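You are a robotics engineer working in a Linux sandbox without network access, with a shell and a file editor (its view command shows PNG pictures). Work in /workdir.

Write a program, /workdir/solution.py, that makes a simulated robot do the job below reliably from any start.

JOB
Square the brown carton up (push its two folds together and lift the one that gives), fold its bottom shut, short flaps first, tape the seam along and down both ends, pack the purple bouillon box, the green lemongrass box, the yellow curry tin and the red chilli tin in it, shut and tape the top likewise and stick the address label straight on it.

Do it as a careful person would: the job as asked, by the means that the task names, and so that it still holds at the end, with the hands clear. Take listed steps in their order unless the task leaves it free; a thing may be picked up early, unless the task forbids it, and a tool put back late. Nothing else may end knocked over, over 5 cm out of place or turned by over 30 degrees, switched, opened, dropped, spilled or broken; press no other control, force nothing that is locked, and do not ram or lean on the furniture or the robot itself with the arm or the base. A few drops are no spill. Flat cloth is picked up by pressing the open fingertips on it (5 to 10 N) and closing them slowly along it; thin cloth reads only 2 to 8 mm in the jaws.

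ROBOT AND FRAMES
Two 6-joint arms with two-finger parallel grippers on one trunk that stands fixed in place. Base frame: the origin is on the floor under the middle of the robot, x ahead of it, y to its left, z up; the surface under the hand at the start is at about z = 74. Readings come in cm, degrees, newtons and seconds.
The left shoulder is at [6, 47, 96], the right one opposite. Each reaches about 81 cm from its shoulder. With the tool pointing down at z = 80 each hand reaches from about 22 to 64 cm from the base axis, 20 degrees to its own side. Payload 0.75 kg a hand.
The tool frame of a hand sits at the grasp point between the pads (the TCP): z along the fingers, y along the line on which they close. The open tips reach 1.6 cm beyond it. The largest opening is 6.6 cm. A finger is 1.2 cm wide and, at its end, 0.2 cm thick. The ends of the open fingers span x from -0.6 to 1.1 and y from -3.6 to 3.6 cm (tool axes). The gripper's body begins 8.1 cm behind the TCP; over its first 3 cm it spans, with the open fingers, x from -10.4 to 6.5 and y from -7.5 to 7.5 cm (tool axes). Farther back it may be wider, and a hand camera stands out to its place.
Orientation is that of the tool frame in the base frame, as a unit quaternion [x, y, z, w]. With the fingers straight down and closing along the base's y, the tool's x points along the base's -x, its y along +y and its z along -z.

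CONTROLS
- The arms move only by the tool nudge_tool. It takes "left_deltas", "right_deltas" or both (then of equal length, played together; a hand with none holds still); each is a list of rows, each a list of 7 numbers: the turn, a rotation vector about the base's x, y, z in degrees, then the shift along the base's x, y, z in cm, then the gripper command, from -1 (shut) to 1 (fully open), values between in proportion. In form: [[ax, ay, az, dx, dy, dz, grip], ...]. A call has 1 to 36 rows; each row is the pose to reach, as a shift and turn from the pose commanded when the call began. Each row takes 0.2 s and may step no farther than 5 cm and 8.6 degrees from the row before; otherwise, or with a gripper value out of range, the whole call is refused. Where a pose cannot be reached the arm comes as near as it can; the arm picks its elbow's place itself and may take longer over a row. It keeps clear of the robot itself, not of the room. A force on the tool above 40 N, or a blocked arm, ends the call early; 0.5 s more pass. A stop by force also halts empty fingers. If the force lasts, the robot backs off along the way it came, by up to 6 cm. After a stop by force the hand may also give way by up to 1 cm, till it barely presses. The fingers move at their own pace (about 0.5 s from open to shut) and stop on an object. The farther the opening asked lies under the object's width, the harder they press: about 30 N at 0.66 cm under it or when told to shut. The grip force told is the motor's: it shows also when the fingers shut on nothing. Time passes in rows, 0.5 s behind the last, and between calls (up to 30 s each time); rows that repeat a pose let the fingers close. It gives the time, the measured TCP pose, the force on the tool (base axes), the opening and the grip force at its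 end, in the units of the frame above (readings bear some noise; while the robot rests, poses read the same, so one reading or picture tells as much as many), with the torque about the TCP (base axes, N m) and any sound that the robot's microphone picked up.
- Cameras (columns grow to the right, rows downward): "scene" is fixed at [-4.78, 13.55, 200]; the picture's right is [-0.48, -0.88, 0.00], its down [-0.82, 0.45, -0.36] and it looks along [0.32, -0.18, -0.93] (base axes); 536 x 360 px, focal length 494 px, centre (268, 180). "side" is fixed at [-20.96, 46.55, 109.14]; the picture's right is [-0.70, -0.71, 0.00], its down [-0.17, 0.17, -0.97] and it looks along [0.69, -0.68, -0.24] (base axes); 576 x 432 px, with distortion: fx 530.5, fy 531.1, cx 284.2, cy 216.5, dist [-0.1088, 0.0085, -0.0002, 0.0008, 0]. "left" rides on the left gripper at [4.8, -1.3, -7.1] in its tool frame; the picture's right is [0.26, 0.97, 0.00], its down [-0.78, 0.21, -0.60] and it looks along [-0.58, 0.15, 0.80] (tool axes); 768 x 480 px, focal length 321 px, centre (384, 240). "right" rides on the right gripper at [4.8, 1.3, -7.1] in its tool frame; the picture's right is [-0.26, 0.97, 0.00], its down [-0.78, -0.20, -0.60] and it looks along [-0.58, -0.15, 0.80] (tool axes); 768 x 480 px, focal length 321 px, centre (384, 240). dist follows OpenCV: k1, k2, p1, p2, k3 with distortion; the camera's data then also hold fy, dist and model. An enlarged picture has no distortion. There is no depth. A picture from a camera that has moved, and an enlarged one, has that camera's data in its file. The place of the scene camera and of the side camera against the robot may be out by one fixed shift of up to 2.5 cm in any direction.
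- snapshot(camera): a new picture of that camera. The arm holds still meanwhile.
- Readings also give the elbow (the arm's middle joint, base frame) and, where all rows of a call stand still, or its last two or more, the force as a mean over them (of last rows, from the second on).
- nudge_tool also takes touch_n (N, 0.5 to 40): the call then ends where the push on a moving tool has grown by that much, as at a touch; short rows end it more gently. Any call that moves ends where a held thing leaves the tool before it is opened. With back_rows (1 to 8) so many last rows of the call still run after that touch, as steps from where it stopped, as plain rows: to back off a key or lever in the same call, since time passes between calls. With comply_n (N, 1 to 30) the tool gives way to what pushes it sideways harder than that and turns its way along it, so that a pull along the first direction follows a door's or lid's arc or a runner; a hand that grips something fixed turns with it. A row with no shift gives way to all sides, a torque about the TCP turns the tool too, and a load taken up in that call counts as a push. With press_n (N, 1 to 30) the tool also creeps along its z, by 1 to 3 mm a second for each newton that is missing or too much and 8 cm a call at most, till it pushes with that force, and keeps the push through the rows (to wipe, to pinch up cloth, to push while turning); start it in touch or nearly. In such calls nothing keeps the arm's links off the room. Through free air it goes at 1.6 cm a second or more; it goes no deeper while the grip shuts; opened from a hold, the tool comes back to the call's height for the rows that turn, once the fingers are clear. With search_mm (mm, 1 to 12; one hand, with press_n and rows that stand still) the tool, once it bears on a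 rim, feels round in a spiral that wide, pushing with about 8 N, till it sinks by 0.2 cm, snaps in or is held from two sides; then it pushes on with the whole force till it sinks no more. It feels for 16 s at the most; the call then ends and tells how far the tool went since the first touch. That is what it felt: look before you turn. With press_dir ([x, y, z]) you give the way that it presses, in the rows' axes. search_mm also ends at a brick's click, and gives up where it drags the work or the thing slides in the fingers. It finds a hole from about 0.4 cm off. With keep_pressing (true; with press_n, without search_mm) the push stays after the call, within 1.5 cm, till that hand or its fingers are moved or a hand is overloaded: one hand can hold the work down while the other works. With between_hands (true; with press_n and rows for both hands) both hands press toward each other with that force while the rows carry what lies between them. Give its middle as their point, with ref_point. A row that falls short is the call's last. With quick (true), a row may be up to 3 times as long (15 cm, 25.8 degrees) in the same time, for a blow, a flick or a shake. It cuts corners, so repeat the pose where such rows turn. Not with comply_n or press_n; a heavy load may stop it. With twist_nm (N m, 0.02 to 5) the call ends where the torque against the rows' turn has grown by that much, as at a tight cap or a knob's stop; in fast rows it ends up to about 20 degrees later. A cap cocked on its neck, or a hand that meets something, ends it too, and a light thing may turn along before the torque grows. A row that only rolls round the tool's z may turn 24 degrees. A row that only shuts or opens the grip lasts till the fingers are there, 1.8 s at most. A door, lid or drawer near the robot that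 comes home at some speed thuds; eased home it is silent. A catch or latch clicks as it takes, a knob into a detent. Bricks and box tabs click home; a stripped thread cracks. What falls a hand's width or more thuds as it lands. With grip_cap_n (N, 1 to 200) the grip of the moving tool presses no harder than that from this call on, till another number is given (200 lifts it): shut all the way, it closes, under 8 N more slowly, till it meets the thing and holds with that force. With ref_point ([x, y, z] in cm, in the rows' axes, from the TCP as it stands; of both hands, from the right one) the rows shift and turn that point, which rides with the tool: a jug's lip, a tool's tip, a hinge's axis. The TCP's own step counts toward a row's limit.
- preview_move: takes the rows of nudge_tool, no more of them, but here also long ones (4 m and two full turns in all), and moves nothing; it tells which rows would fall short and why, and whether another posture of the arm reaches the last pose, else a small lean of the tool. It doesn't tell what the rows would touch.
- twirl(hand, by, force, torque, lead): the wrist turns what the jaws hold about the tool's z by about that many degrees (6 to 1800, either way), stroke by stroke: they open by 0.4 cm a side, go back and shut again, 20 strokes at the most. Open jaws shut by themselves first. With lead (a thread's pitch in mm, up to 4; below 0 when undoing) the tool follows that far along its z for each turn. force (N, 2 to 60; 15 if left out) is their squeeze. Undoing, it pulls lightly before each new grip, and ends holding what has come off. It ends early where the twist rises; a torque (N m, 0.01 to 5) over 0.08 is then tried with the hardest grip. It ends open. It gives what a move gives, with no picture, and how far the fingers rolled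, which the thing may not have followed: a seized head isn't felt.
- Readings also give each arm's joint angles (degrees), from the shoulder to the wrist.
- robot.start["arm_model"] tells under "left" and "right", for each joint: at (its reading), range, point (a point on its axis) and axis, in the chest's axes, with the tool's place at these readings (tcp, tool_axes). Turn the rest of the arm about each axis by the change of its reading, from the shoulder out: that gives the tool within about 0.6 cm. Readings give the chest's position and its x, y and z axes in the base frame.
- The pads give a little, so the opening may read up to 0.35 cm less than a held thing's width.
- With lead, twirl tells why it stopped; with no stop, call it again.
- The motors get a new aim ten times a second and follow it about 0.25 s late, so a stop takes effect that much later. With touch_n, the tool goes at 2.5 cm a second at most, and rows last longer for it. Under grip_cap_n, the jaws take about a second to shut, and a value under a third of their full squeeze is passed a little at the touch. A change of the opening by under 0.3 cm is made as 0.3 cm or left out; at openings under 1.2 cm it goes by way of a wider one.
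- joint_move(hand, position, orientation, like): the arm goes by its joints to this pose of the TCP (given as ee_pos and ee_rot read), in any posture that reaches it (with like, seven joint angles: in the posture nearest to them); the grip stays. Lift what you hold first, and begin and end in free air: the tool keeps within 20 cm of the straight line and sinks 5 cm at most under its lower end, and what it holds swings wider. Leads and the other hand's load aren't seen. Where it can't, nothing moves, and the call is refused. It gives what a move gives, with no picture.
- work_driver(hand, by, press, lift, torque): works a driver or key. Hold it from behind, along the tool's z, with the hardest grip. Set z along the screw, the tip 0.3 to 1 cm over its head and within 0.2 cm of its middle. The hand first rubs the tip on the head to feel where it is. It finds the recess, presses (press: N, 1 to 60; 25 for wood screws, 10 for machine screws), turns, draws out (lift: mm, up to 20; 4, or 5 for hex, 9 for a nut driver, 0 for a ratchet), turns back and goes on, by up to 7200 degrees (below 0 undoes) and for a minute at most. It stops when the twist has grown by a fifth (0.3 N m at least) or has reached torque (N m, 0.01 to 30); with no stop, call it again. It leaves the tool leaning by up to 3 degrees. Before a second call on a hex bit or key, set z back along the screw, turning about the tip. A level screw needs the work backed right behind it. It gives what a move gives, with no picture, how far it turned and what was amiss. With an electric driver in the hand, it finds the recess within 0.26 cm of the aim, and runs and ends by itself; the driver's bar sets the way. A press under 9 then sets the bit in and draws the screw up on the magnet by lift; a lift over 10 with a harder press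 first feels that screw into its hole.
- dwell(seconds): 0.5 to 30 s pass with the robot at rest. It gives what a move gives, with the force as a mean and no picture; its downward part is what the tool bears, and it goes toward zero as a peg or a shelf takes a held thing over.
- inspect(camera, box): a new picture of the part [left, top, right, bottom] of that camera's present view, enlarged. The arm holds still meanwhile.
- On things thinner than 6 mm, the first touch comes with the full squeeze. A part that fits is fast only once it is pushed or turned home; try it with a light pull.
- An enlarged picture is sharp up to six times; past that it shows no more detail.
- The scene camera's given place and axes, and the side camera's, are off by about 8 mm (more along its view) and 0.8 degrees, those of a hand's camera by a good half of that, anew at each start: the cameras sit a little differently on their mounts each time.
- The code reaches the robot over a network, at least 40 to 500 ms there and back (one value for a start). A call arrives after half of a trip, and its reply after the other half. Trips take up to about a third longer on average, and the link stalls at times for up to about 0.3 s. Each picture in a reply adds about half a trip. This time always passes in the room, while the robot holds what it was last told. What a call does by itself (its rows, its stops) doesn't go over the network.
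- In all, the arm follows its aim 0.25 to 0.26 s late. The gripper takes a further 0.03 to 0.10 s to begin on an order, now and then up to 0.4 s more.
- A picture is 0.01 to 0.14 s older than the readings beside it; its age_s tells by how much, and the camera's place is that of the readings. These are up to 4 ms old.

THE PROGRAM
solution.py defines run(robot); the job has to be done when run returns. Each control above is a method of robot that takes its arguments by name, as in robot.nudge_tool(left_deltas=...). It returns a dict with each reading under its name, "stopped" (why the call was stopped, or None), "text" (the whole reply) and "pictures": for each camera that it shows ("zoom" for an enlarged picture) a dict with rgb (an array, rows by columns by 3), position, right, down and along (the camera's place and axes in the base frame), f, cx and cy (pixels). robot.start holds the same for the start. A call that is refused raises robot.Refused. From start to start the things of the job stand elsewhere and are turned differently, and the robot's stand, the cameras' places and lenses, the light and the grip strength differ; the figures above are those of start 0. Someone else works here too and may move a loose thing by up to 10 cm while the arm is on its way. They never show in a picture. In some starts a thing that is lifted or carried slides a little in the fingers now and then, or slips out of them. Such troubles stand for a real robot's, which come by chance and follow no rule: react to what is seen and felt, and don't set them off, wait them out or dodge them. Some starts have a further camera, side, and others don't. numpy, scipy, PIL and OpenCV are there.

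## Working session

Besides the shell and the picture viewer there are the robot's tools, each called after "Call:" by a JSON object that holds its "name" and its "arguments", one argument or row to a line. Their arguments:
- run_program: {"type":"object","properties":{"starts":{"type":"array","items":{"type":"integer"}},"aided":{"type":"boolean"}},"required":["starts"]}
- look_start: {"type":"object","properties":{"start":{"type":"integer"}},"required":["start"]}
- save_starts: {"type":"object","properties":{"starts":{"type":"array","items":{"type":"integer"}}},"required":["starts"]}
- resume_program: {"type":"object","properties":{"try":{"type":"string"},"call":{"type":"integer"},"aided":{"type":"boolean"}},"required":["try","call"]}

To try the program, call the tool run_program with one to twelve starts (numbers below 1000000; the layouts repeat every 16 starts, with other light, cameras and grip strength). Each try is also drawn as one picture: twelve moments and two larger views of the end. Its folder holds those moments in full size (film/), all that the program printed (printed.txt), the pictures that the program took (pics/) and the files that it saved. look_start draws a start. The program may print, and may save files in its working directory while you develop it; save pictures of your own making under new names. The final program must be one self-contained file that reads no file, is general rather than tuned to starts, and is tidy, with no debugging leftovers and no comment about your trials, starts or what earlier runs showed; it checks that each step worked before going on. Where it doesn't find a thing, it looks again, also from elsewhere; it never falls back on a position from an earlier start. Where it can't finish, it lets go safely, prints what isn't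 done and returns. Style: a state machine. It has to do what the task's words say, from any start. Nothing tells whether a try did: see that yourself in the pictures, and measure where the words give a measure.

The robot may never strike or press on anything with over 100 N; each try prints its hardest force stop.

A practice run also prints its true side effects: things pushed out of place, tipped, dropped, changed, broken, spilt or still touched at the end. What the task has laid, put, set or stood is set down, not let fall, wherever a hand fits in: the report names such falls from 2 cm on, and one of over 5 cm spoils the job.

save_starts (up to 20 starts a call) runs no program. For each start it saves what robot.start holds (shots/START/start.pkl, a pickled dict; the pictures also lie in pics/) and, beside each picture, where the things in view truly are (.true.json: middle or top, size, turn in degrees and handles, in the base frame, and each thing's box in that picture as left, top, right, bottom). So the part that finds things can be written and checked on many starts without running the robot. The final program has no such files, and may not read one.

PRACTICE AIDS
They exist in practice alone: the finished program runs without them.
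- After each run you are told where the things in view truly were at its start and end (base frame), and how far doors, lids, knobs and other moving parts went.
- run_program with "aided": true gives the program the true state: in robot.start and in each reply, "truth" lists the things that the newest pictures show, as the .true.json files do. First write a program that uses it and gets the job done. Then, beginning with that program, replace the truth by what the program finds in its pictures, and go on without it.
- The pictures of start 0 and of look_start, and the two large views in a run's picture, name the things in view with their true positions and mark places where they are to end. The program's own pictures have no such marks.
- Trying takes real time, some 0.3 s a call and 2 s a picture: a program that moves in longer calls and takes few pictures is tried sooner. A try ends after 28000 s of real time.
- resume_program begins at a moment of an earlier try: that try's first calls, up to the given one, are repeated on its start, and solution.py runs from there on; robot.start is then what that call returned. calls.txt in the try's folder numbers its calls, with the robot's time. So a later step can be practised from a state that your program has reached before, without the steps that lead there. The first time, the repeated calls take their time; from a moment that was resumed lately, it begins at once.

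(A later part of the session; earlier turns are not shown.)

```bash
cd /workdir && cat src/p6_job.py
```

```text
# ------------------------------------------------------------------- the job

TASKS = ('square the carton', 'fold its bottom', 'tape its bottom', 'pack the goods', 'fold its top', 'tape its top', 'stick the label on')
PINCH_U, SCOOP_TILT, SCOOP_DEPTH, TUBE, BENT = 13.0, 50, 2.3, 25.2, 7
GUN_ANGLE, TAPE_PUSH, TAPE_TAIL = 50, 4.0, 4.7
PATIENCE = 22


class Job(Bench):
    """Each state is a method that does one step, checks it and names the next state."""

    # Where to go on after trouble in a state, if not in the same one.
    AFTER_TROUBLE = dict(calibrate='survey', stand_up='make_room', square='make_room', long_flaps='short_flaps',
                         fetch_gun='hold_shut', hang_gun='hold_shut', tape='hold_shut', return_gun='check_tape', check_tape='hold_shut')

    def __init__(self, robot):
        super().__init__(robot)
        self.done, self.depth, self.gun_home, self.gun_grip, self.sag = 0, None, None, None, None

    def run(self, state='survey'):
        effort = {}
        while state:
            stage = state, self.done, len(self.packed)
            effort[stage] = effort.get(stage, 0) + 1
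            if effort[stage] > PATIENCE:
                self.let_go()
                print('Not done: ' + ', '.join(TASKS[self.done:]) + '.')
                return
            try:
                state = getattr(self, state)()
            except (Trouble, self.hands.robot.Refused) as trouble:
                print(f'{state}: {trouble}')
                effort[stage] += 3
                self.let_go()
                state = self.AFTER_TROUBLE.get(state, state)
        print('The carton is packed, taped and labelled.')

    def let_go(self):
        """Put down what is held, open the hands and take them away; each part is tried whatever the others do."""
        def clear(arm):
            arm.held = np.zeros((0, 3))
            arm.goal = arm.pose
            arm.grip(min(OPEN, arm.width + 2.5), grip_cap_n=200)
            if self.hands.room(arm, arm.q) < 3:
                back = shifted(arm.goal, -4 * arm.goal[:3, 2])
                arm.move([back, shifted(back, Z * 6)], cm=1.5, loaded=True)
        put_back, self.put_back = self.put_back, None
        for step in [put_back] * bool(put_back) + [lambda: clear(self.right), lambda: clear(self.left),
                                                   lambda: self.park(self.right), lambda: self.park(self.left)]:
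            try:
                step()
            except (Trouble, self.hands.robot.Refused) as trouble:
                print(f'while letting go: {trouble}')

    # Looking round

    def survey(self):
        self.eyes.forget()
        self.hands.obstacles = {'unseen': [block(np.eye(4), (19, 85), (-100, 100), (0, 84))]}
        self.park(self.left, self.right)
        for view in self.views(self.flat.region, self.hands.arms):
            place = self.flat.seek(view)
            if place is not None:
                self.eyes.errors[30:] = place
                if self.eyes.calibrate(view if view.arm else self.eyes.scene(at(on_table(*place), FLAT_CARTON), 9), FLAT_CARTON):
                    return 'calibrate'
        raise Trouble('did not find the flat carton')

    def calibrate(self):
        """Picture the carton from widely different postures, which shows each joint's offset."""
        middle, rng = at(on_table(*self.eyes.errors[30:]), (7.5, 0, 0)), self.hands.rng
        for arm in self.hands.arms:
            postures = []
            while len(postures) < 40:
                eye = middle + rng.uniform((max(-24, 21 - middle[0]), -25, 22), (14, 25, 38)) + Y * 8 * arm.sign
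                T = arm.look_pose(eye, middle + rng.normal(0, (4, 4, 0)), heading(rng.uniform(0, 360)) + Z * rng.uniform(-0.3, 0.5))
                postures += [q for q in arm.postures(T) if arm.margin(q) > 8 and abs(q[3]) < 120 and self.hands.room(arm, q) > 5][:1]
            spread, chosen = np.array(postures) * (1, 1, 1, 0.6, 1, 0.3), [0]
            while len(chosen) < 9:
                chosen.append(int(np.linalg.norm(spread[:, None] - spread[chosen], axis=2).min(1).argmax()))
            fitted = 0
            while chosen:
                k = min(chosen, key=lambda k: np.abs(postures[k] - arm.q).sum())
                chosen.remove(k)
                arm.travel(postures[k])
                self.hands.call('dwell', seconds=0.5)
                fitted += self.eyes.calibrate(self.eyes.hand(arm), FLAT_CARTON)
            self.park(arm)
            if fitted < 6:
                raise Trouble(f'the {arm.side} camera\'s pictures of the carton do not agree')
        return 'take_stock'

    def take_stock(self):
        for things in ([self.flat], self.goods + [self.label], [self.gun]):
            self.locate(things, self.hands.arms)
        del self.hands.obstacles['unseen']
        self.edge = min(thing.points[:, 0].min() for thing in self.goods + [self.flat])
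        self.border = min(22, max(good.points[:, 1].max() for good in self.goods) + 2.5)
        self.work = V(np.clip(self.edge + 11.5, 40, 41), -14.5, -46)
        return 'make_room'

    # Squaring the carton

    @staticmethod
    def scoop_pose(T, v, z):
        return T @ tip_pose(aim(tilt(Y, SCOOP_TILT), X), V(PINCH_U, v, z), 3.5)

    @staticmethod
    def raising(T, table, *stages):
        """Tool poses under the carton's near edge, by its angle, by how far its far edge has slid on and by the opening."""
        return [T @ pose(aim(tilt(Y, min(SCOOP_TILT, 92 - BENT - a)), X), V(PINCH_U, 12.7 + slid, table + 0.5) - TUBE * V(0, cosd(a), -sind(a)))
                @ pose(p=(0, -width / 2, SCOOP_DEPTH - TIP)) for a, slid, width in stages]

    def scoop_path(self, T):
        return [self.scoop_pose(T, -13.8, z) for z in (8, 0)] + self.raising(T, 0, (5, 0, OPEN), (45, 1, 0), (90, -13, 0))

    def holding_down(self, T, blocks):
        """The left hand's way down onto the flat carton, as near to the right hand as it reaches, or None."""
        for x, y in ((3, -2), (1, -3), (-1, -4), (-3, -4)):
            p = at(T, (x, y, 1.2))
            for lean in (25, 35, 44):
                path = [tip_pose(aim(tilt((p - self.left.shoulder) * (1, 1, 0), lean), -Z), p + Z * z) for z in (7, 0)]
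                if self.hands.allows(self.left, path, blocks, OPEN):
                    return path
        return None

    def sweep(self, place):
        """Places that the flat carton passes on its way to a new one."""
        return [place_of(blend(self.flat.posed(self.flat.place) @ pose(p=7.5 * X), on_table(*place) @ pose(p=7.5 * X), t) @ pose(p=-7.5 * X))
                for t in np.linspace(0, 1, 5)]

    def in_the_way(self, blocks):
        return [good for good in self.goods if distance(blocks, at(good.pose, good.hull)).min() < 0.4]

    def scoop_place(self):
        """The nearest place of the flat carton at which the right hand has room to scoop it up."""
        rim = grid(*self.flat.extents[0][:2], (1, 1), 9)[::9]
        fixed, now = self.gun.blocks() + self.label.blocks(), at(self.flat.pose, rim)
        low, high = np.minimum(now.min(0), (0, -49, 0)), np.maximum(now.max(0), (63, 20, 99))
        room = min(0.8, distance(fixed, now).min() - 0.05)
        moves = [(np.hypot(x, y) + 0.3 * abs(a), x, y, a) for x in np.arange(-9, 18, 1.5) for y in np.arange(-12, 13, 1.5) for a in range(-24, 41, 4)]
        best = None
        for cost, x, y, a in sorted(moves):
            if best and cost > best[0]:
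                break
            middle = at(self.flat.pose, 7.5 * X) + (x, y, 0)
            place = place_of(pose(turn(Z, self.flat.place[2] + a), middle) @ pose(p=-7.5 * X))
            T, spare = on_table(*place), 0.9 * (cost > 0)
            start = self.scoop_pose(T, -13.8, 0)
            hand = at(start, self.right.shapes[-1])
            if min(start[0, 3] - self.edge + 1.5, distance(FURNITURE[1:], hand).min() + 0.3, distance(fixed, hand).min() - 0.5) < spare:
                continue
            if self.right.plan(self.scoop_path(T))[0] < 5 + spare * 3 or not self.holding_down(shifted(T, -Y * spare), fixed):
                continue
            way = self.sweep(place)
            swept = np.vstack([at(on_table(*p), rim) for p in way])
            if distance(fixed, swept).min() > room and (swept >= low - 0.1).all() and (swept <= high + 0.1).all():
                blocks = [b for p in way[1:] if cost > 0 for b in self.flat.blocks(p)] + [block(T, (2, 22), (-28, -12), (0, 5))]
                cost += 7 * len(self.in_the_way(blocks))
                if not best or cost < best[0]:
                    best = cost, place, blocks
        if not best:
            raise Trouble('no room to pick the carton up')
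        return best[1:]

    def make_room(self):
        """Clear the goods from where the carton is worked on, and draw it to where it can be picked up."""
        self.park(self.left, self.right)
        self.locate([self.flat] + self.goods, self.hands.arms)
        place, needed = self.scoop_place()
        needed += [block(on_table(*self.work), (-15, 15), (-15, 15), (0, 18), 15)]
        blocking = self.in_the_way(needed) or [good for good in self.goods if not self.gettable(good, good.place)]
        if blocking:
            if not any(self.move_aside(good, needed) for good in blocking):
                raise Trouble('no free place for the goods')
            return 'make_room'
        if norm(place - self.flat.place) < 0.1:
            return 'stand_up'
        arm, old = self.right, self.flat.place
        away = bearing(at(self.flat.pose, 7.5 * X) - arm.shoulder) - old[2]
        K = tip_pose(aim(tilt(heading(away), 15), -heading(away)), V(7.5, 0, 1.0))
        arm.grip(OPEN, hold=0)
        arm.goto([shifted(self.flat.pose @ K, Z * 6), on_table(*place) @ K])
        self.sight(self.flat, arm)
        arm.move(shifted(self.flat.pose @ K, Z * 1.0))
        arm.feel(-Z, 3)
        sink = arm.goal[2, 3] - (self.flat.pose @ K)[2, 3] - 0.3
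        arm.move([shifted(on_table(*p) @ K, Z * sink) for p in self.sweep(place)], cm=1, deg=3, loaded=True)
        arm.shift(Z * 7, loaded=True)
        self.park(arm)
        self.locate([self.flat], self.hands.arms)
        if norm(self.flat.place - place) > 0.7 * norm(old - place) + 0.7:
            raise Trouble('the carton did not follow the hand')
        return 'make_room'

    def stand_up(self):
        """While the left hand holds the carton down, slide a finger under its back flap; raise it on its far edge and grip it."""
        left, arm = self.hands.arms
        self.hands.move({}, {left: OPEN, arm: OPEN}, hold=0)
        arm.goto(self.scoop_path(self.flat.pose))
        self.sight(self.flat, arm)
        hold = self.holding_down(self.flat.pose, self.hands.blocks(['carton']))
        if not hold:
            raise Trouble('no place to hold the carton down')
        left.goto(hold)
        left.move(shifted(hold[1], Z * 0.8), cm=2)
        left.feel(-Z, 3.5)
        press = -Z * 2.3 + unit((left.shoulder - left.tip) * (1, 1, 0)) * 1.3
        left.shift(press, cm=0.8, loaded=True)
        self.sight(self.flat, arm)
        T = self.flat.pose
        arm.move(self.scoop_pose(T, -13.8, 0.8), cm=2)
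        table = at(arm.feel(-Z, 3), (0, 3.5, TIP))[2] - TABLE
        scoop = lambda *steps: [self.scoop_pose(T, v, table + z) for v, z in steps]
        arm.move(scoop((-13.8, 0.25), (-11.8, 0.3)), cm=0.35, loaded=True)
        arm.move(scoop((-11.5, 1.8), (-10.7, 4.5)), cm=0.4, hold=10, loaded=True)
        arm.move(scoop((-11.3, 1.0), (-10.3, 0.7)), cm=0.7, loaded=True)
        if arm.lag @ T[:3, 1] > 0.9:
            raise Trouble('the finger did not get under the flap')
        left.move([shifted(left.goal, -1.3 * press), shifted(left.goal, Z * 10 - press)], cm=1.5, loaded=True)
        self.park(left)
        stages = [(a, a / 45, np.interp(a, (10, 33, 37), (OPEN, 1.3, 0))) for a in np.linspace(6, 39, 18)]
        stages += stages[-1:] * 3
        arm.play(self.raising(T, table, *stages), [width for *_, width in stages], loaded=True)
        if not 0.06 < arm.width < 0.55:
            raise Trouble('the back flap is not between the fingers')
        rise = self.raising(T, table, (55, -2, 0), (70, -7, 0), (90, -13, 0))
        arm.move([shifted(R, Z * z) for R, z in zip(rise, (1, 2.5, 2.5))], cm=2, loaded=True, carrying=True)
        arm.shift(Z * (TABLE + TUBE - 1.5 - arm.tip[2]), cm=0.7, loaded=True)
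        arm.grip(1.4)
        arm.shift(-Z * 2.3, cm=0.6, loaded=True)
        arm.grip(0, hold=2)
        if arm.width < 0.06:
            raise Trouble('missed the flap')
        self.depth = TABLE + TUBE - arm.tip[2]
        del self.hands.obstacles['carton']
        return 'square'

    def square(self):
        """With the carton in the air, push its left fold round until the creases stay square; then set it down."""
        left, right = self.hands.arms
        tip_level = TABLE + TUBE - self.depth
        back = pose(turn(Z, -45), (40.3, -13, TABLE + 7))
        held = lambda T: T @ tip_pose(aim(tilt(-Y, BENT), X), V(0, (FLAP - self.depth) * sind(BENT), tip_level - TABLE))
        right.move([shifted(blend(right.goal, held(back), 0.15), Z * 5), held(back)], carrying=True)
        self.hands.obstacles['carton'] = [block(back, (-25, 14), (-1.5, 1.5), (0, TUBE))]

        def post(angle, off=0.0):
            along, out = -heading(angle), heading(angle + 90)
            pointing = -60 + 0.45 * (wrap(bearing(-out) - 45) + 60)
            return tip_pose(aim(heading(pointing), -Z), at(back, -9 * X + 11 * along + (0.4 + off) * out + Z * (TUBE - 9)))
        left.grip(0, hold=0)
        left.goto([shifted(post(0, 8), Z * 6), post(0, 6)] + [post(a) for a in range(0, 140, 20)])
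        left.move([post(0, 6), post(0, 1)])
        self.box, first = Box((0, 0, -45), 88, False), 0
        for _ in range(3):
            left.move([post(a) for a in np.linspace(first, 152, 12)], cm=2, hold=5, loaded=True)
            left.move([post(a) for a in np.linspace(152, 85, 6)[1:]] + [post(80, 3)], loaded=True)
            first = 80
        left.move(post(80, 8))
        down = on_table(*self.work) @ pose(p=(-2, 6.8, 0))
        self.hands.move({left: shifted(left.goal, V(-3, 14, 4)), right: held(down)}, cm=1.5, loaded=True)
        right.grip(4)
        right.move(down @ tip_pose(aim(tilt(Y, 20), X), Z * (TUBE + 3)), loaded=True)
        self.box = Box(self.work, 88, False)
        self.note(self.box)
        self.park(left, right)
        self.see_box()
        if abs(self.box.state[3] - 90) > 9:
            raise Trouble('the carton is not square')
        self.done = 1
        return 'short_flaps'

    # Folding

    def pinch_flap(self, arm, k, x, leans, goal=None, angles=()):
        """Take hold of a flap in a way that lets the hand carry the carton to a goal and turn the flap to the angles.
        Gives the tool's pose in the hinge's frame as a function of the flap's angle."""
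        hinge, a0 = self.box.hinge(k), self.box.flaps[k]
        then = hinge if goal is None else on_table(*goal) @ inv(self.box.pose) @ hinge
< truncated lines 283-479 >
...lf.right.pose, inv(self.gun_grip)
        views = [self.eyes.hand(self.left), self.eyes.scene(at(tool @ G, GUN_TAPE), 8)]
        model = lambda x: at(tool @ nudged(x, np.zeros(3)) @ G, GUN_TAPE)
        start = likeliest(views, 'tape', model, [V(0, 0, 0, 0, a, 0) for a in (sorted(range(-30, 37, 2), key=abs) if wide else [0])])
        fit = Fit(views, 'tape', model, start, (0.6, 0.3, 0.6, 1.5, 3, 1.5), 16)
        if fit.share < 0.25 or fit.count < 30:
            raise Trouble('cannot see how the gun hangs')
        self.gun_grip = inv(nudged(fit.x, np.zeros(3)) @ G)
        self.right.held = at(inv(self.gun_grip), GUN_TAPE.reshape(-1, 3)[::3])

    def roll(self, *waypoints, borne=False, cm=0.6, deg=3):
        """Move the roller through places given as for with_gun; unless the carton bears it, note the arm's sag."""
        self.right.move([shifted(self.with_gun(*w), Z * self.sag) for w in waypoints], cm=cm, deg=deg, loaded=True, carrying=True)
        if not borne:
            self.sag = self.right.lag[2]

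    def hear(self, sound, otherwise):
        if sound not in self.hands.heard:
            raise Trouble(otherwise)

    def tape(self):
        """Roll the tape up the right wall, along the seam and down the left wall, then tip the blade into it.
        Tape that is being laid is heard ripping off its roll."""
        left, right = self.hands.arms
        end = 11 + BOARD + 1.2
        self.roll((end + 2.5, -3.5, -12), (end + 1, -TAPE_TAIL, -12), cm=1.2)
        self.roll((end, -TAPE_TAIL, -12, -TAPE_PUSH), cm=0.8)
        self.roll((end, -TAPE_TAIL, -12, -TAPE_PUSH), (end, 0.3, -12, -TAPE_PUSH), (end, 2.5, -8), (10, 2.2, 5), borne=True)
        self.hear('rip', 'the tape did not stick to the right wall')
        self.see_box(left, needed=False)
        self.roll((10, -1, 5), (1, -1, 5), borne=True)
        self.hear('rip', 'the tape did not stick to the seam')
        top = self.box.pose @ pose(p=Z * self.box.top)
        brace = lambda camera, y, z: top @ tip_pose(aim(tilt(V(0.45, -1, 0), 52), camera * V(1, 0.45, 0)), V(-4, y, z), camera * OPEN / 2)
        way = lambda camera: [brace(camera, 11, 7), brace(camera, 8, 2.5), brace(camera, 5.3, 1.2), brace(camera, 5.8, -3.3)]
        left.move([shifted(left.goal, Z * 8), shifted(left.goal, top[:3, :3] @ V(-4, 6, 11))], OPEN, cm=1.5, loaded=True)
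        camera = left.choose((1, -1), way)
        left.goto(way(camera))
        left.move(way(camera)[1:], cm=1.2, loaded=True)
        self.see_box(left, needed=False)
        self.roll((-10.2, -1, 8), (-10.2, 1.8, 8), borne=True)
        self.roll((-end - 0.5, 1.8, 58), (-end - 1, -0.8, 58), cm=2, deg=5)
        self.roll((-end, -0.8, 58, TAPE_PUSH), (-end - 1, -1, 58), borne=True, cm=0.8)
        self.roll((-end - 1, -2.4, 58), cm=1)
        self.roll((-end, -2.4, 58, TAPE_PUSH), (-end, -TAPE_TAIL, 58, TAPE_PUSH))
        for lean in (40, 32, 24, 16):
            self.roll((-end, -TAPE_TAIL, lean, TAPE_PUSH * 0.8), borne=True)
            if 'snap' in self.hands.heard:
                break
        self.hear('snap', 'the blade did not cut the tape')
        self.roll((-14.5, -4.5, 35), (-15, 2.5, 42), cm=1.5, deg=6)
        left.move(way(camera)[2::-1], loaded=True)
        return 'return_gun'

    def lay_gun(self):
        """Set the gun's nose on the table where it lay, and lower the handle."""
        arm, home = self.right, self.gun_home
        if arm.width < 1.4:
            raise Trouble('the gun has slipped from the hand')
        x = at(inv(self.box.pose), at(arm.pose @ inv(self.gun_grip), ROLLER))[0]
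        out = min(4, 46 - norm((home[:3, 3] - arm.shoulder)[:2]))
        lay = [shifted(home, home[:3, 0] * s + Z * (z - 3)) for s, z in
               ((out, 26), (out, 19.5), (out - 3.4, 16.3), (out - 6.5, 12), ((out - 6.5) / 2, 7.3), (0, 3.2))]
        over = [self.with_gun(max(x, -11), 4, 25 * (x < 0)), self.with_gun(max(x, 0), 4, 0), self.with_gun(14, 4, 0)]
        arm.move(over + self.gun_lift(home)[-2:2:-1] + lay[:1], deg=8, loaded=True, carrying=True)
        arm.move(lay[1:], cm=1.5, loaded=True, carrying=True)
        arm.held = np.zeros((0, 3))
        arm.grip(OPEN)
        arm.shift(Z * 11, loaded=True)
        self.gun.place, self.gun_home = place_of(home @ pose(np.diag([1, -1, -1]), HANDLE * (-1, 1, 0))), None
        self.note(self.gun)

    def return_gun(self):
        self.park(self.left)
        self.put_back = None
        self.lay_gun()
        self.park(self.right)
        self.locate([self.gun], [self.right])
        return 'check_tape'

    def check_tape(self):
        box = self.box
        self.see_box()
        seam = at(box.pose, [(x, y, box.top) for x in np.arange(-10.5, 11, 0.5) for y in (-0.7, 0.7)])
        aside = box.pose[:3, 1] * 4.7
        shares = [coverage(self.eyes.scene(box.points), seam, aside)]
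        self.hands.move({}, {arm: OPEN for arm in self.hands.arms}, hold=0)
        for arm in self.hands.arms:
            end = at(box.pose, [(-11.35 * arm.sign, y, box.top - z) for z in (0.8, 1.6, 2.4, 3.2) for y in (-0.7, 0.7)])
            sides = [box.pose[:3, :3] @ V(-x * arm.sign, y, 14) for x in (11, 16) for y in (-6, 0, 6)]
            shares.append(coverage(self.peek(arm, end.mean(0), sides), end, aside))
            self.park(arm)
        if None in shares or shares[0] < 0.93 or min(shares) < 0.85:
            raise Trouble('the tape does not cover the seam and both ends')
        self.done = 6 if box.upright else 3
        return 'stick_label' if box.upright else 'turn_over'

    def hold_shut(self):
        """After trouble with the taping: press the long flaps down again for another strip."""
        box, left = self.box, self.left
        self.see_box()
        press = lambda x, z: box.pose @ tip_pose(aim(tilt(X, 45), -X), V(x, 0, box.top + z))
        left.grip(OPEN, hold=0)
        left.goto([press(-5, 8), press(-6.3, -3)])
        left.move([press(-5, 0.5), press(-6.3, -3)], cm=1, hold=3, loaded=True)
        self.check_shut()
        self.see_box(left)
        return 'fetch_gun'

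    # Turning over and packing

    def turn_over(self):
        """Clasp two opposite edges, roll the carton over about the line between the hands and set it down."""
        box, corner = self.box, V(11.35 - 3.3 * sind(40), 3.3 * cosd(40) - 7.85, 0)
        spot, last = V(self.work[0], self.work[1] + 1.5), -88
        self.see_box()

        def clasp(arm, middle, line, roll, pitch, press):
            B = pose(turn(heading(line), roll) @ turn(Z, line - bearing(corner)), middle)
            inward = arm.sign * heading(-40)
            R = B[:3, :3] @ aim(inward, Z)
            return tip_pose(turn(np.cross(Z, R[:, 2]), 90 - pitch) @ R, at(B, -arm.sign * corner + inward * press))

        def legs(way):
            a, b, c = at(box.pose, Z * 11.5), V(43, -8, TABLE + 23), V(*spot, TABLE + 6.4)
            line = box.state[2] + bearing(corner)
            return [[(a + Z * 5, line, 0, 50, -5.5), (a, line, 0, 50, -4.5)], [(a, line, 0, 50, 1.3)],
                    [(a + Z * 5, line, 0, 50, 1.3), (b, -85, 0, 90, 1.6)], [(b, -85, way * r, 90, 1.6) for r in range(30, 181, 30)],
                    [(c + Z * 7, last, 180, 50, 1.3), (c, last, 180, 50, 1.3)],
                    [(c, last, 180, 50, -1), (c + Z * 2, last, 180, 48, -4.5), (c + Z * 8, last, 180, 48, -7)]]
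        path = lambda arm, way: [clasp(arm, *x) for leg in legs(way) for x in leg]
        way = max((1, -1), key=lambda way: min(arm.plan(path(arm, way))[0] for arm in self.hands.arms))
        self.hands.move({}, {arm: OPEN for arm in self.hands.arms}, hold=0)
        for arm in self.hands.arms:
            arm.goto(path(arm, way))
        self.see_box(*self.hands.arms)
        for k, (leg, cm) in enumerate(zip(legs(way), (2, 1, 2, 2, 1.5, 1.5))):
            self.hands.move({arm: [clasp(arm, *x) for x in leg] for arm in self.hands.arms}, cm=cm, deg=6, loaded=k > 0)
        self.box = Box((*spot, last + bearing(corner)), 90, True)
        self.note(self.box)
        return 'open_top'

    def open_top(self):
        """Bend the long flaps outward, so that the hand fits in."""
        left, right = self.hands.arms
        box = self.box
        self.park(left, right)
        self.see_box()
        self.centre_box()
        pinches = {right: (FRONT, self.pinch_flap(right, FRONT, 3, (-30, -15, 0, 15, 30), angles=(-55,))),
                   left: (BACK, self.pinch_flap(left, BACK, 5, (45,), angles=(-55,)))}
        flare = lambda angles, r=5.3, **how: self.hands.move(
            {arm: [box.hinge(k) @ shifted(pinch(a, r), Y * min(0, a + 20) / 15 * (arm is left)) for a in angles]
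             for arm, (k, pinch) in pinches.items()}, loaded=True, **how)
        flare((-20, -37, -55), deg=5, hold=6)
        flare((-37, -24))
        self.hands.move({}, {left: 4, right: 4}, loaded=True)
        flare((-24,), 12.5)
        box.flaps[[FRONT, BACK]] = -24
        self.note(box)
        self.park(left, right)
        self.see_box()
        if box.flaps[[FRONT, BACK]].max() > -14:
            raise Trouble('the top does not stay open')
        return 'pack'

    def packing_path(self, good, K, facing, roll):
        """Tool poses down into the carton: the boxes lie side by side in its middle, clear of the short flaps' swing,
        and each tin stands on a box. The hand rolls to reach a side while its body stays between the flaps."""
        under = next((g for g in self.packed if g.row == good.row), None) if good.round else None
        x, y = at(inv(self.box.pose), under.pose[:3, 3])[:2] * (1, good.row) if under else (0, 3.25)
        path = []
        for z, share in ((19.5 - good.level, 0), (8, 0), (4, 1), (0, 1)):
            T = pose(turn(X, roll * good.row * share) @ turn(Z, facing - bearing(K[:3, 0])))
            foot = V(np.clip(x, -0.5, 0.5), np.clip(y, 3, 4) * good.row * share, good.level + z - at(T, good.hull)[:, 2].min())
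            path.append(self.box.pose @ shifted(T, foot) @ K)
        return path

    def pack(self):
        arm, box, good = self.right, self.box, self.loose[0]
        self.park(self.left, self.right)
        self.see_box()
        if self.find_inside(good, arm, glance=True):
            return 'pack' if self.loose else 'short_flaps'
        self.locate(self.loose, self.hands.arms)
        grasps = list(self.packing_grasps(good, good.place))
        if not grasps:
            self.bring_in_reach(good)
            return 'pack'
        K = arm.choose(grasps, lambda K: [good.pose @ K])
        self.take(good, arm, K)
        good.level = self.floor_for(good)

        def worth(how):
            path = self.packing_path(good, K, *how)
            hand = np.vstack([at(T, arm.shapes[round(good.width + 1)]) for T in dense(path, 1.5)])
            return min(distance(box.shell(), hand).min(), 1.5) - how[1] / 40 + min(arm.plan(path)[0], 5)
        try:
            how = max([(facing, roll) for facing in (0, 180) for roll in range(4, 21, 2)], key=worth)
            arm.goto(self.packing_path(good, K, *how))
            self.check_grip(good, arm)
            self.see_box(arm)
            path = self.packing_path(good, K, *how)
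            arm.move(path[0])
            arm.settle(path[0], 1)
            path = [shifted(T, arm.lag) for T in path]
            arm.move(path[1], cm=2, carrying=True)
            arm.move(path[2:], cm=1.2, loaded=True, carrying=True)
        finally:
            good.level = 0.0
        self.release(good, arm)
        arm.move(path[2::-1], cm=2, loaded=True)
        if not self.find_inside(good, arm):
            raise Trouble(f'the {good.name} is not in the carton')
        return 'pack' if self.loose else 'short_flaps'

    def floor_for(self, good):
        return 2 * BOARD + sum(g.height for g in self.packed if g.row == good.row)

    def find_inside(self, good, arm, glance=False):
        """Look into the carton for a good; one that is found there counts as packed."""
        x, y = self.box.state[:2]
        target = V(x, y, TABLE + 3)
        view = self.eyes.scene(self.box.points) if glance else self.peek(arm, target, [Z * 31 + heading(a) * 2 for a in (0, 180)])
        good.level = self.floor_for(good)
        place = good.seek(view, (x - 10, x + 10, y - 10, y + 10))
        if place is None or (np.abs(at(inv(self.box.pose), V(*place[:2], 0))[:2]) > (10, 6.5)).any():
            good.level = 0.0
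            return False
        good.place = place
        good.fit([view], place)
        self.hands.obstacles.pop(good.name, None)
        self.packed.append(good)
        self.done = 3 if self.loose else 4
        return True

    # The label

    def stick_label(self):
        """Draw the label off its feeder, lay it along the back flap and dab it down with the other hand."""
        left, right = self.hands.arms
        box, label = self.box, self.label
        self.see_box()
        self.locate([label], self.hands.arms)
        flat_hand = aim(tilt(X, 65), -Y)
        end = lambda x, z=0.0: label.pose @ tip_pose(flat_hand, V(x - 5.7, 0, 7.5 + z))
        left.grip(3.5, hold=0)
        left.goto([end(-5, 3), end(-3), end(1.3), end(-8, 15)])
        self.sight(label, left)
        left.move(end(-2.5))
        left.settle(end(-2.5), 1)
        left.shift(label.pose[:3, 0] * 3.8, cm=1)
        left.grip(0)
        left.move([end(-2, 1.5), end(-6, 6), end(-8, 15)], cm=0.9, loaded=True)
        top = lambda: box.pose @ pose(p=(0, 3, box.top))
        lay = lambda x, z: top() @ tip_pose(flat_hand, V(x, 0, z))
        dab = lambda x, z: top() @ tip_pose(aim(tilt(V(-1, 1, 0), 25), -Y), V(x, 0, z))
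        right.grip(0, hold=0)
        right.goto([dab(11, 9), dab(3, 0), dab(-4, 0)])
        left.held = grid((-4, 4), (-7, 7), (2, 12), 3)
        left.goto([lay(-2.5, 13), lay(-4.4, 0.6)])
        self.see_box(right, needed=False)
        left.move(lay(-2.5, 11))
        left.move([lay(-2.5, 6.3), lay(-3.5, 4), lay(-4.4, 0.6)], cm=0.8, loaded=True)
        left.held = np.zeros((0, 3))
        right.move([dab(3.8, 3), dab(3.8, -0.6), dab(3.8, -0.6), dab(3.8, 1.5), dab(0, 1.5), dab(0, -0.6)], cm=1.2, loaded=True)
        left.grip(0.8)
        left.move(lay(-8, 1.2), cm=0.5, loaded=True)
        left.move(lay(-14, 6))
        for x in (-2.5, -4.6):
            right.move([shifted(right.goal, Z * 2.1), dab(x, 1.5), dab(x, -0.6)], cm=1.2, loaded=True)
        right.shift(Z * 8, loaded=True)
        self.park(left, right)
        return 'check_label'

    def check_label(self):
        box, label = self.box, self.label
        self.see_box()
        label.level = box.top - 7.5
        if not label.fit([self.eyes.scene(box.points)], place_of(box.pose @ pose(p=3 * Y)), 2.0, 25):
            raise Trouble('the label is not on the carton')
        if abs(wrap(label.place[2] - box.state[2])) > 6:
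            raise Trouble('the label is askew')
        self.done = 7
        return None


def run(robot):
    Job(robot).run()
```

```bash
cd /workdir && sed -n 276,482p src/p6_job.py
```

```text
    # Folding

    def pinch_flap(self, arm, k, x, leans, goal=None, angles=()):
        """Take hold of a flap in a way that lets the hand carry the carton to a goal and turn the flap to the angles.
        Gives the tool's pose in the hinge's frame as a function of the flap's angle."""
        hinge, a0 = self.box.hinge(k), self.box.flaps[k]
        then = hinge if goal is None else on_table(*goal) @ inv(self.box.pose) @ hinge
        path = lambda how: ([hinge @ flap_pinch(a0, *how, r, x) for r in (10.5, 5.3)]
                            + [then @ flap_pinch(a, *how, 5.3, x) for a in (a0, *angles)])
        how = arm.choose([(camera, lean) for camera in (1, -1) for lean in leans], path)
        arm.grip(5, hold=0)
        arm.goto(path(how))
        self.see_box(arm)
        arm.move(self.box.hinge(k) @ flap_pinch(self.box.flaps[k], *how, 5.3, x), cm=1.5)
        arm.grip(0)
        if arm.width < 0.06:
            raise Trouble('missed the flap')
        return lambda a, r=5.3: flap_pinch(a, *how, r, x)

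    def centre_box(self):
        """Slide the carton by its front flap to where both hands can work on it."""
        box, arm = self.box, self.right
        if norm(box.state[:2] - self.work[:2]) < 1.5 and abs(wrap(box.state[2] - self.work[2])) < 5.5:
            return
        pinch = self.pinch_flap(arm, FRONT, 3, (-30, -15, 0, 15, 30), self.work)
        start, K = box.pose, inv(box.pose) @ arm.goal
        arm.move([blend(start, on_table(*self.work), t) @ K for t in np.linspace(0, 1, 7)[1:]], cm=2, loaded=True)
        box.state[:3] = self.work
        arm.grip(3)
        arm.move(box.hinge(FRONT) @ pinch(box.flaps[FRONT], 12), loaded=True)
        self.see_box(arm)

    def short_flaps(self):
        """Fold each short flap right round to its wall, so that it stays level; the other hand steadies the carton."""
        left, right = self.hands.arms
        box = self.box
        if box.flaps[FRONT] > 30:
            return 'long_flaps'
        self.see_box()
        self.centre_box()
        if box.flaps[RIGHT] < 8:
            pinch = self.pinch_flap(right, RIGHT, 0, (0,), angles=(50,))
            hinge = box.hinge(RIGHT)
            right.move([hinge @ pinch(a) for a in (17, 34, 50)], deg=6, hold=2, loaded=True)
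            right.move([hinge @ pinch(a) for a in (35, 20)], hold=0, loaded=True)
            right.grip(OPEN, hold=0)
            right.move(shifted(hinge @ pinch(10), Z * 4.5), loaded=True)
            box.flaps[RIGHT] = 20
            self.see_box(right)
        self.hands.move({}, {left: OPEN, right: OPEN}, hold=0)
        ready = lambda camera, first, out: [fingertip(on_flap(first, r, 1.2, -1.5 * camera), camera, out) for r in (10.5, 5.6)]
        stop = lambda camera, off: fingertip(V(-1.5 * camera, -0.45 - off, -1.2), camera, 35)
        first = {LEFT: min(box.flaps[LEFT], 0) - 8, RIGHT: min(box.flaps[RIGHT], 20) - 8}
        paths = {(right, RIGHT): lambda c: ready(c, first[RIGHT], 20) + [T for _, T, _ in tuck(c, first[RIGHT], 20)],
                 (left, LEFT): lambda c: [shifted(stop(c, 3), Z * 3), stop(c, 0)] + [T for _, T, _ in tuck(c, first[LEFT], 35)]}
        camera = {}
        for (arm, k), path in paths.items():
            placed = lambda c: [box.hinge(k) @ T for T in path(c)]
            camera[k] = arm.choose((1, -1), placed)
            arm.goto(placed(camera[k]))
        self.see_box(left, right)
        self.hands.move({left: [box.hinge(LEFT) @ stop(camera[LEFT], off) for off in (2, 0)],
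                         right: box.hinge(RIGHT) @ ready(camera[RIGHT], first[RIGHT], 20)[1]}, cm=1.5)
        way_back = {}
        for arm, k, out in ((right, RIGHT, 20), (left, LEFT, 35)):
            if arm is left:
                box.flaps[RIGHT] = 90
                self.see_box(left, needed=False)
                left.move([box.hinge(k) @ T for T in (stop(camera[k], 1.5), ready(camera[k], first[k], out)[1])], loaded=True)
            rows = [(a, box.hinge(k) @ T, width) for a, T, width in tuck(camera[k], first[k], out)]
            _, poses, widths = zip(*rows + rows[-1:] * 4)
            arm.play(poses, widths, loaded=True)
            for _ in range(2):
                if arm.pose[2, 3] - poses[-1][2, 3] > 0.8:
                    arm.grip(widths[-1] + 1.4)
                    arm.move(poses[-1], cm=0.6, loaded=True)
                    arm.grip(widths[-1], hold=3)
            rows = [row[1:] for row in rows[::-1] if row[0] >= 88]
            way_back[arm] = rows + [(shifted(rows[-1][0], Z * z), OPEN) for z in (2, 4, 6, 7)]
        self.hands.call('dwell', seconds=4)
        self.hands.play({arm: [T for T, _ in rows] for arm, rows in way_back.items()},
                        {arm: [w for _, w in rows] for arm, rows in way_back.items()}, loaded=True)
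        box.flaps[[LEFT, RIGHT]] = 87
        self.hands.move({left: shifted(left.goal, Z * 3 - 7 * box.hinge(LEFT)[:3, 1]), right: shifted(right.goal, Z * 2 - 5 * box.hinge(RIGHT)[:3, 1] - 2 * box.pose[:3, 1])})
        views = self.see_box(left, right)
        box.flaps[[LEFT, RIGHT]] = [box.short_flap_angle(k, views) for k in (LEFT, RIGHT)]
        LOG('    short flaps', box.flaps)
        if box.flaps[[LEFT, RIGHT]].min() < 78:
            raise Trouble('a short flap has sprung back')
        return 'long_flaps'

    def long_flaps(self):
        """The left hand holds the back flap while the right one shuts the front flap; then it shuts its own and holds both down."""
        left, right = self.hands.arms
        box = self.box

        def front(a, off=0.1):
            p = on_flap(a, np.interp(a, (50, 90), (5.5, 5.3)), off, 1.5) + give(a, 2.2)
            return box.hinge(FRONT) @ fingertip(p, -1, np.interp(a, (50, 90), (22, 28)))

        def back(p, roll, width):
            R = aim(tilt(-X, 45), X)
            return box.hinge(BACK) @ tip_pose(turn(X, -roll) @ R, p + 5 * X, -np.sign(R[1, 1]) * width / 2)
        pinch = lambda a: back(on_flap(a, 5.3, -BOARD / 2) + Y * max(a, 0) / 60, a, 0)
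        push = [(V(0, y, z), roll, width) for y, z, roll, width in
                ((6.1, 2.3, 54, 0.9), (6.5, 2.0, 48, 1.5), (6.9, 1.7, 42, 2.1), (7.1, 1.3, 36, 2.7), (7.1, 0.9, 30, 3.3), (7.1, 0.4, 24, 3.9),
                 (7.0, -0.1, 18, 4.5), (6.8, -0.7, 12, 4.5), (6.5, -1.3, 6, 4.5), (6.1, -2.0, 0, 4.5), (5.6, -2.6, 0, 4.5), (5.3, -3, 0, 4.5))]
        box.flaps[[FRONT, BACK]] = np.minimum(box.flaps[[FRONT, BACK]], 50)
        self.centre_box()
        self.hands.move({}, {left: 5, right: OPEN}, hold=0)
        a, b = min(box.flaps[FRONT], 45), min(box.flaps[BACK], 45)
        right.goto([front(a, 4), front(a), front(45), front(90)])
        left.goto([pinch(b) @ pose(p=-6.5 * Z), pinch(b), pinch(60), back(*push[-1])])
        self.see_box(left, right)
        a, b = min(box.flaps[FRONT], 45), min(box.flaps[BACK], 45)
        self.hands.move({left: pinch(b), right: front(a, 1.5)}, cm=1.5)
        left.grip(0)
        if left.width < 0.06:
            raise Trouble('missed the back flap')
        b = min(b, 2)
        left.move(pinch(b), loaded=True)
        right.move([front(x) for x in np.r_[np.arange(a, 88, 15), 90, 96]], cm=0.8, loaded=True)
        if norm(right.lag) > 2.5:
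            raise Trouble('the front flap is stuck')
        box.flaps[[FRONT, BACK]] = 90, b
        self.see_box(left, needed=False)
        self.hands.move({left: [pinch(x) for x in (15, 30, 45, 60)], right: front(96)}, deg=6, loaded=True)
        box.flaps[BACK] = 30
        push += push[-1:] * 3
        left.play([back(*row) for row in push], [width for *_, width in push], loaded=True)
        box.flaps[:] = 90
        self.check_shut()
        right.shift(Z * 10 - 3 * box.pose[:3, 1], loaded=True)
        self.note(box)
        self.park(right)
        self.see_box(left)
        self.done = 5 if box.upright else 2
        return 'fetch_gun'

    def check_shut(self):
        """The left hand, which presses on both flaps, must have come to rest astride the seam at the height of shut flaps."""
        if abs(self.left.tip[2] - TABLE - self.box.top - 0.2) > 1 or abs(self.left.lag @ self.box.pose[:3, 1]) > 1.8:
            raise Trouble('the long flaps are not shut')

    # Taping

    def gun_lift(self, home):
        """From the grip on the lying gun's handle: up, half round so that the camera is below, and tilted out."""
        arm, box = self.right, self.box
        grip, R = home[:3, 3], home[:3, :3]
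        radial = unit((grip - arm.shoulder) * (1, 1, 0))
        above, aside = arm.shoulder + radial * 38 + Z * 21, at(box.pose, (21, -3, box.top + 22))
        path = [pose(R, grip + (above - grip) * (1 - cosd(a), 1 - cosd(a), sind(a))) for a in (20, 40, 60, 90)]
        total = (box.state[2] - 90 - bearing(R[:, 0])) % 360 - 360 * (np.cross(radial, R[:, 0])[2] < 0)
        path += [pose(turn(Z, total * k / 4) @ R, above + (aside - above) * k / 8) for k in range(1, 5)]
        return path + [pose(box.pose[:3, :3] @ aim(tilt(Y, 55), -Y), aside)]

    def fetch_gun(self):
        """Lift the gun by its handle, so that it hangs nose down. After a slip it still goes back to where it first lay."""
        arm, gun = self.right, self.gun
        self.locate([gun], [arm])
        grip = lambda T, twist: T @ pose(aim(-Z, heading(twist)), HANDLE + Z * (GUN_LEVEL + 0.1))
        path = lambda twist: [shifted(grip(gun.pose, twist), Z * 9), grip(gun.pose, twist)] + self.gun_lift(grip(gun.pose, twist))
        twist = max(range(-16, 17, 2), key=lambda twist: min(arm.plan(path(twist))[0], 4) - abs(twist) / 10)
        arm.grip(OPEN, hold=0)
        arm.goto(path(twist))
        self.sight(gun, arm)
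        arm.move(grip(gun.pose, twist), cm=1.5)
        arm.grip(0, grip_cap_n=200)
        if not 1.4 < arm.width < 3:
            raise Trouble('missed the gun\'s handle')
        if self.gun_home is None:
            self.gun_home = grip(gun.pose, twist)
        self.gun_grip, self.put_back = pose(aim(V(cosd(GUN_ANGLE), 0, -sind(GUN_ANGLE)), X), HANDLE - Z * 0.4), self.lay_gun
        arm.move(path(twist)[2:], deg=8, loaded=True, carrying=True)
        del self.hands.obstacles[gun.name]
        return 'hang_gun'

    def hang_gun(self):
        """Measure how the gun hangs; in a lighter grip, swivel it to the angle at which the arm reaches both ends of the carton."""
        arm = self.right
        for swivels in range(3):
            for wide in (True, False):
                arm.move(self.with_gun(18, 2.5, -5), cm=2.5, deg=4, hold=3, loaded=True, carrying=True)
                self.see_gun(wide)
            miss = np.degrees(np.arccos(self.gun_grip[0, 2])) - GUN_ANGLE
            if abs(miss) < 6.5 or swivels == 2:
                break
            arm.grip(0, grip_cap_n=6)
            arm.move(arm.goal @ pose(turn(Y, miss + 10 * np.sign(miss) - 3)), deg=3, loaded=True, carrying=True)
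            arm.grip(0, grip_cap_n=200)
            self.gun_grip = self.gun_grip @ pose(turn(Y, miss))
        self.sag = arm.lag[2]
        return 'tape'

    def with_gun(self, x, z, lean, push=0.0):
        """Tool pose that sets the roller at x and z and has it push along the seam; arm, wrist and pads give under that."""
        T = gun_pose(x, z, lean) @ self.gun_grip
        moment = push * (T[2, 3] - z) + 1.6 * (x - T[0, 3])
        return self.box.pose @ pose(turn(Y, -0.06 * moment) @ T[:3, :3], T[:3, 3] + V(0.39 * push, 0.14 * abs(push), self.box.top))

    def see_gun(self, wide):
        """Fit the gun's pose in the hand; it swivels about the line between the pads."""
        tool, G = self.right.pose, inv(self.gun_grip)
        views = [self.eyes.hand(self.left), self.eyes.scene(at(tool @ G, GUN_TAPE), 8)]
        model = lambda x: at(tool @ nudged(x, np.zeros(3)) @ G, GUN_TAPE)
        start = likeliest(views, 'tape', model, [V(0, 0, 0, 0, a, 0) for a in (sorted(range(-30, 37, 2), key=abs) if wide else [0])])
```

```bash
cd /workdir && cat src/p5_bench.py
```

```text
# ----------------------------------------------------------------- the bench

class Bench:
    """What is known of the table: finds the things and moves the goods about."""

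    def __init__(self, robot):
        self.hands = Hands(robot)
        self.eyes = Eyes(self.hands)
        self.left, self.right = self.hands.arms
        self.goods, self.flat, self.gun, self.label = new_things()
        self.packed, self.box = [], None
        self.edge, self.border, self.work = None, None, None
        self.put_back = None

    @property
    def loose(self):
        return [good for good in self.goods if good not in self.packed]

    def note(self, thing):
        self.hands.obstacles[thing.name] = thing.blocks()

    def park(self, *arms):
        for arm in arms:
            if np.abs(arm.reading - PARKED).max() > 5:
                arm.travel(PARKED + arm.offset)

    def peek(self, arm, target, sides):
        """A hand camera's picture of a point, from one of the offsets in sides."""
        poses = [arm.look_pose(target + side, target, heading(a) + Z / 5) for side in sides for a in range(0, 360, 30)]
        poses = [T for T in poses if self.hands.allows(arm, [T], room=3)]
        if not poses:
            raise Trouble('no place to look from')
        arm.goto([arm.choose(poses, lambda T: [T])])
        return self.eyes.hand(arm)

    def views(self, region, arms):
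        """Pictures of a region: from the scene camera, again with the free arms out of its way, then from their cameras."""
        yield self.eyes.scene()
        self.park(*arms)
        yield self.eyes.scene()
        x0, x1, y0, y1 = region
        for y in np.interp((0.5, 0.2, 0.8), (0, 1), (y0, y1)):
            target = V((x0 + x1) / 2, y, TABLE)
            arm = min(arms, key=lambda arm: norm(arm.shoulder - target))
            yield self.peek(arm, target, [unit((arm.shoulder - target) * (1, 1, 0)) * d + Z * 38 for d in (10, 18, 26)])
            self.park(arm)

    def confirm(self, thing, view, place):
        """Measure a thing that a picture suggests at a place."""
        if place is None:
            return False
        close = view if view.arm else self.eyes.scene(at(thing.posed(place), thing.solids))
        if thing.fit([close], place, 1.0):
            self.note(thing)
            return True
        return False

    def locate(self, things, arms):
        missing = list(things)
        for view in self.views(np.array([t.region for t in things]).mean(0), arms):
            missing = [t for t in missing if not self.confirm(t, view, t.seek(view))]
            if not missing:
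                return
        raise Trouble('did not find the ' + ' and the '.join(t.name for t in missing))

    def sight(self, thing, arm):
        """A last look with the hand that is about to take a thing."""
        expected, views = thing.place, [self.eyes.hand(arm)]
        if not (thing.fit(views, expected, 0.6, 10) or thing.fit(views + [self.eyes.scene(thing.points)], expected, 0.6, 10)):
            raise Trouble(f'the {thing.name} is not where it was')
        self.note(thing)

    def see_box(self, *arms, needed=True):
        """Fit the carton to the scene camera's picture and to those of the given hands; gives the pictures."""
        views = [self.eyes.scene(self.box.points)] + [self.eyes.hand(arm) for arm in arms]
        found = self.box.fit(views, 0.68 if needed else 0.58)
        if needed and not (found or self.box.fit([self.eyes.scene()] + views, 0.55, wide=True)):
            raise Trouble('the carton does not look as it should')
        self.note(self.box)
        return views

    # Moving the goods

    def grasps(self, good, arm, place, kinds, blocks=None):
        """The grasps (tool poses in the thing's frame) by which an arm can take a good at a place."""
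        for kind in kinds:
            for side in good.sides(20):
                K = good.grasp(side, *kind)
                if self.can_hold(good, arm, on_table(*place) @ K, blocks):
                    yield K

    def can_hold(self, good, arm, T, blocks=None):
        return self.hands.allows(arm, [shifted(T, Z * 6), T], blocks or self.hands.blocks([good.name]), good.width + 1.7)

    def packing_grasps(self, good, place, blocks=None):
        return self.grasps(good, self.right, place, [(30, 0), (18, 0)] if good.round else [(8, 0.7), (0, 2), (14, 0)], blocks)

    def moving_grasps(self, good, arm, place, blocks=None):
        kinds = [(15, 0), (30, 0), (-15, 0), (-28, 0)] if good.round else [(0, 0), (15, 0), (0, 2), (28, 1), (-15, 0), (0, 0, 14), (0, 0, -14)]
        return self.grasps(good, arm, place, kinds, blocks)

    def packable(self, good, place, blocks=None):
        return next(self.packing_grasps(good, place, blocks), None) is not None

    def later_blocks(self):
        """What will stand on the table, apart from the goods, while the carton is packed."""
        box = Box(self.work + Y, 90, True)
        box.flaps[[FRONT, BACK]] = -28
        return box.blocks() + self.gun.blocks() + self.label.blocks()

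    def gettable(self, good, place):
        blocks = self.later_blocks()
        return self.packable(good, place, blocks) or next(self.moving_grasps(good, self.left, place, blocks), None) is not None

    def free_places(self, good, keep_clear):
        """Places on the table with room for a good, the nearest first."""
        blocks, places = self.hands.blocks([good.name]), []
        for x in np.arange(self.edge + 2.5, 60, 1.5):
            for y in np.arange(-30, 22, 1.5):
                for yaw in [0] if good.round else range(0, 180, 15):
                    hull = at(on_table(x, y, yaw), good.hull[good.hull[:, 2] == 0] + Z)
                    if hull[:, 0].min() > self.edge - 0.5 and hull[:, 0].max() < 62 and hull[:, 1].max() < self.border:
                        room = min(distance(blocks, hull).min(), distance(keep_clear, hull).min() + 1.2)
                        if room > 1.5:
                            places.append((norm(good.place[:2] - (x, y)) - 2.5 * min(room, 4), x, y, yaw))
        return [V(*place[1:]) for place in sorted(places)]

    def plan_move(self, good, keep_clear, suits):
        """Arm, grasp and goal for moving a good to a place that suits, or None."""
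        grasps = [(arm, K) for arm in self.hands.arms for K in self.moving_grasps(good, arm, good.place)]
        places = self.free_places(good, keep_clear) if grasps else []
        for spare, place in [(spare, place) for spare in (0.7, 0.2) for place in places]:
            if all(suits(place + spare * d) for d in (Y, X, -Y, -X, 0)):
                for arm, K in grasps:
                    for yaw in good.sides(40):
                        if self.can_hold(good, arm, on_table(*place + (0, 0, yaw)) @ K):
                            return arm, K, place + (0, 0, yaw)
        return None

    def take(self, good, arm, K):
        other = self.left if arm is self.right else self.right
        self.park(other)
        arm.grip(min(OPEN, good.width + 1.7), hold=0)
        arm.goto([shifted(good.pose @ K, Z * 6), good.pose @ K])
        arm.move(shifted(good.pose @ K, Z * 4.5))
        self.sight(good, arm)
        T = good.pose @ K
        arm.move(shifted(T, Z * 4))
        arm.settle(shifted(T, Z * 4))
        arm.shift(-Z * 2.4, cm=1.0, loaded=True)
        if arm.pose[2, 3] - T[2, 3] > 2.25:
            raise Trouble(f'a finger has landed on the {good.name}')
        arm.shift(-Z * 1.6, cm=1.0, loaded=True)
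        arm.grip(0, hold=3, grip_cap_n=22 if good.round else 12)
        if abs(arm.width - good.width) > 0.8:
            raise Trouble(f'missed the {good.name}')
        K = inv(good.pose) @ arm.pose
        arm.held, origin = at(inv(K), good.hull), good.place
        self.put_back = lambda: self.set_down(good, arm, K, origin)
        del self.hands.obstacles[good.name]
        arm.shift(Z * 6, cm=2, carrying=True)

    def check_grip(self, good, arm):
        if abs(arm.width - good.width) > 0.8:
            self.put_back = None
            raise Trouble(f'lost the {good.name}')

    def release(self, good, arm):
        self.put_back, arm.held = None, np.zeros((0, 3))
        arm.grip(min(OPEN, good.width + 1.0), grip_cap_n=200)

    def set_down(self, good, arm, K, place):
        self.check_grip(good, arm)
        T = on_table(*place) @ K
        arm.goto([shifted(T, Z * 6), T])
        self.check_grip(good, arm)
        arm.move([shifted(T, Z * 1.5), shifted(T, Z * 0.7), T], cm=1.5, loaded=True, carrying=True)
        self.release(good, arm)
        good.place = place
        self.note(good)
        arm.shift(Z * 7, loaded=True)

    def move_good(self, good, arm, K, place):
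        self.take(good, arm, K)
        self.set_down(good, arm, K, place)
        self.park(arm)

    def move_aside(self, good, keep_clear):
        """Take a good out of the way, to a place from which it can be packed later."""
        later = self.later_blocks() + self.hands.blocks([good.name, 'carton'])
        plan = good is self.loose[0] and self.plan_move(good, keep_clear, lambda place: self.packable(good, place, later))
        plan = plan or self.plan_move(good, keep_clear, lambda place: self.gettable(good, place))
        if plan:
            self.move_good(good, *plan)
        return bool(plan)

    def bring_in_reach(self, good):
        """Move a good to where the right hand can take it, after moving one that blocks this."""
        keep_clear, suits = self.box.blocks(), lambda place: self.packable(good, place)
        plan = self.plan_move(good, keep_clear, suits)
        if plan:
            return self.move_good(good, *plan)
        for other in self.loose[1:]:
            del self.hands.obstacles[other.name]
            plan = self.plan_move(good, keep_clear, suits)
            self.note(other)
            wanted = plan and [block(on_table(*place), (-7.5, 7.5), (-6, 6), (0, 5)) for place in (plan[2], good.place)]
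            if plan and self.move_aside(other, keep_clear + wanted):
                return None
        raise Trouble(f'no way to get at the {good.name}')
```

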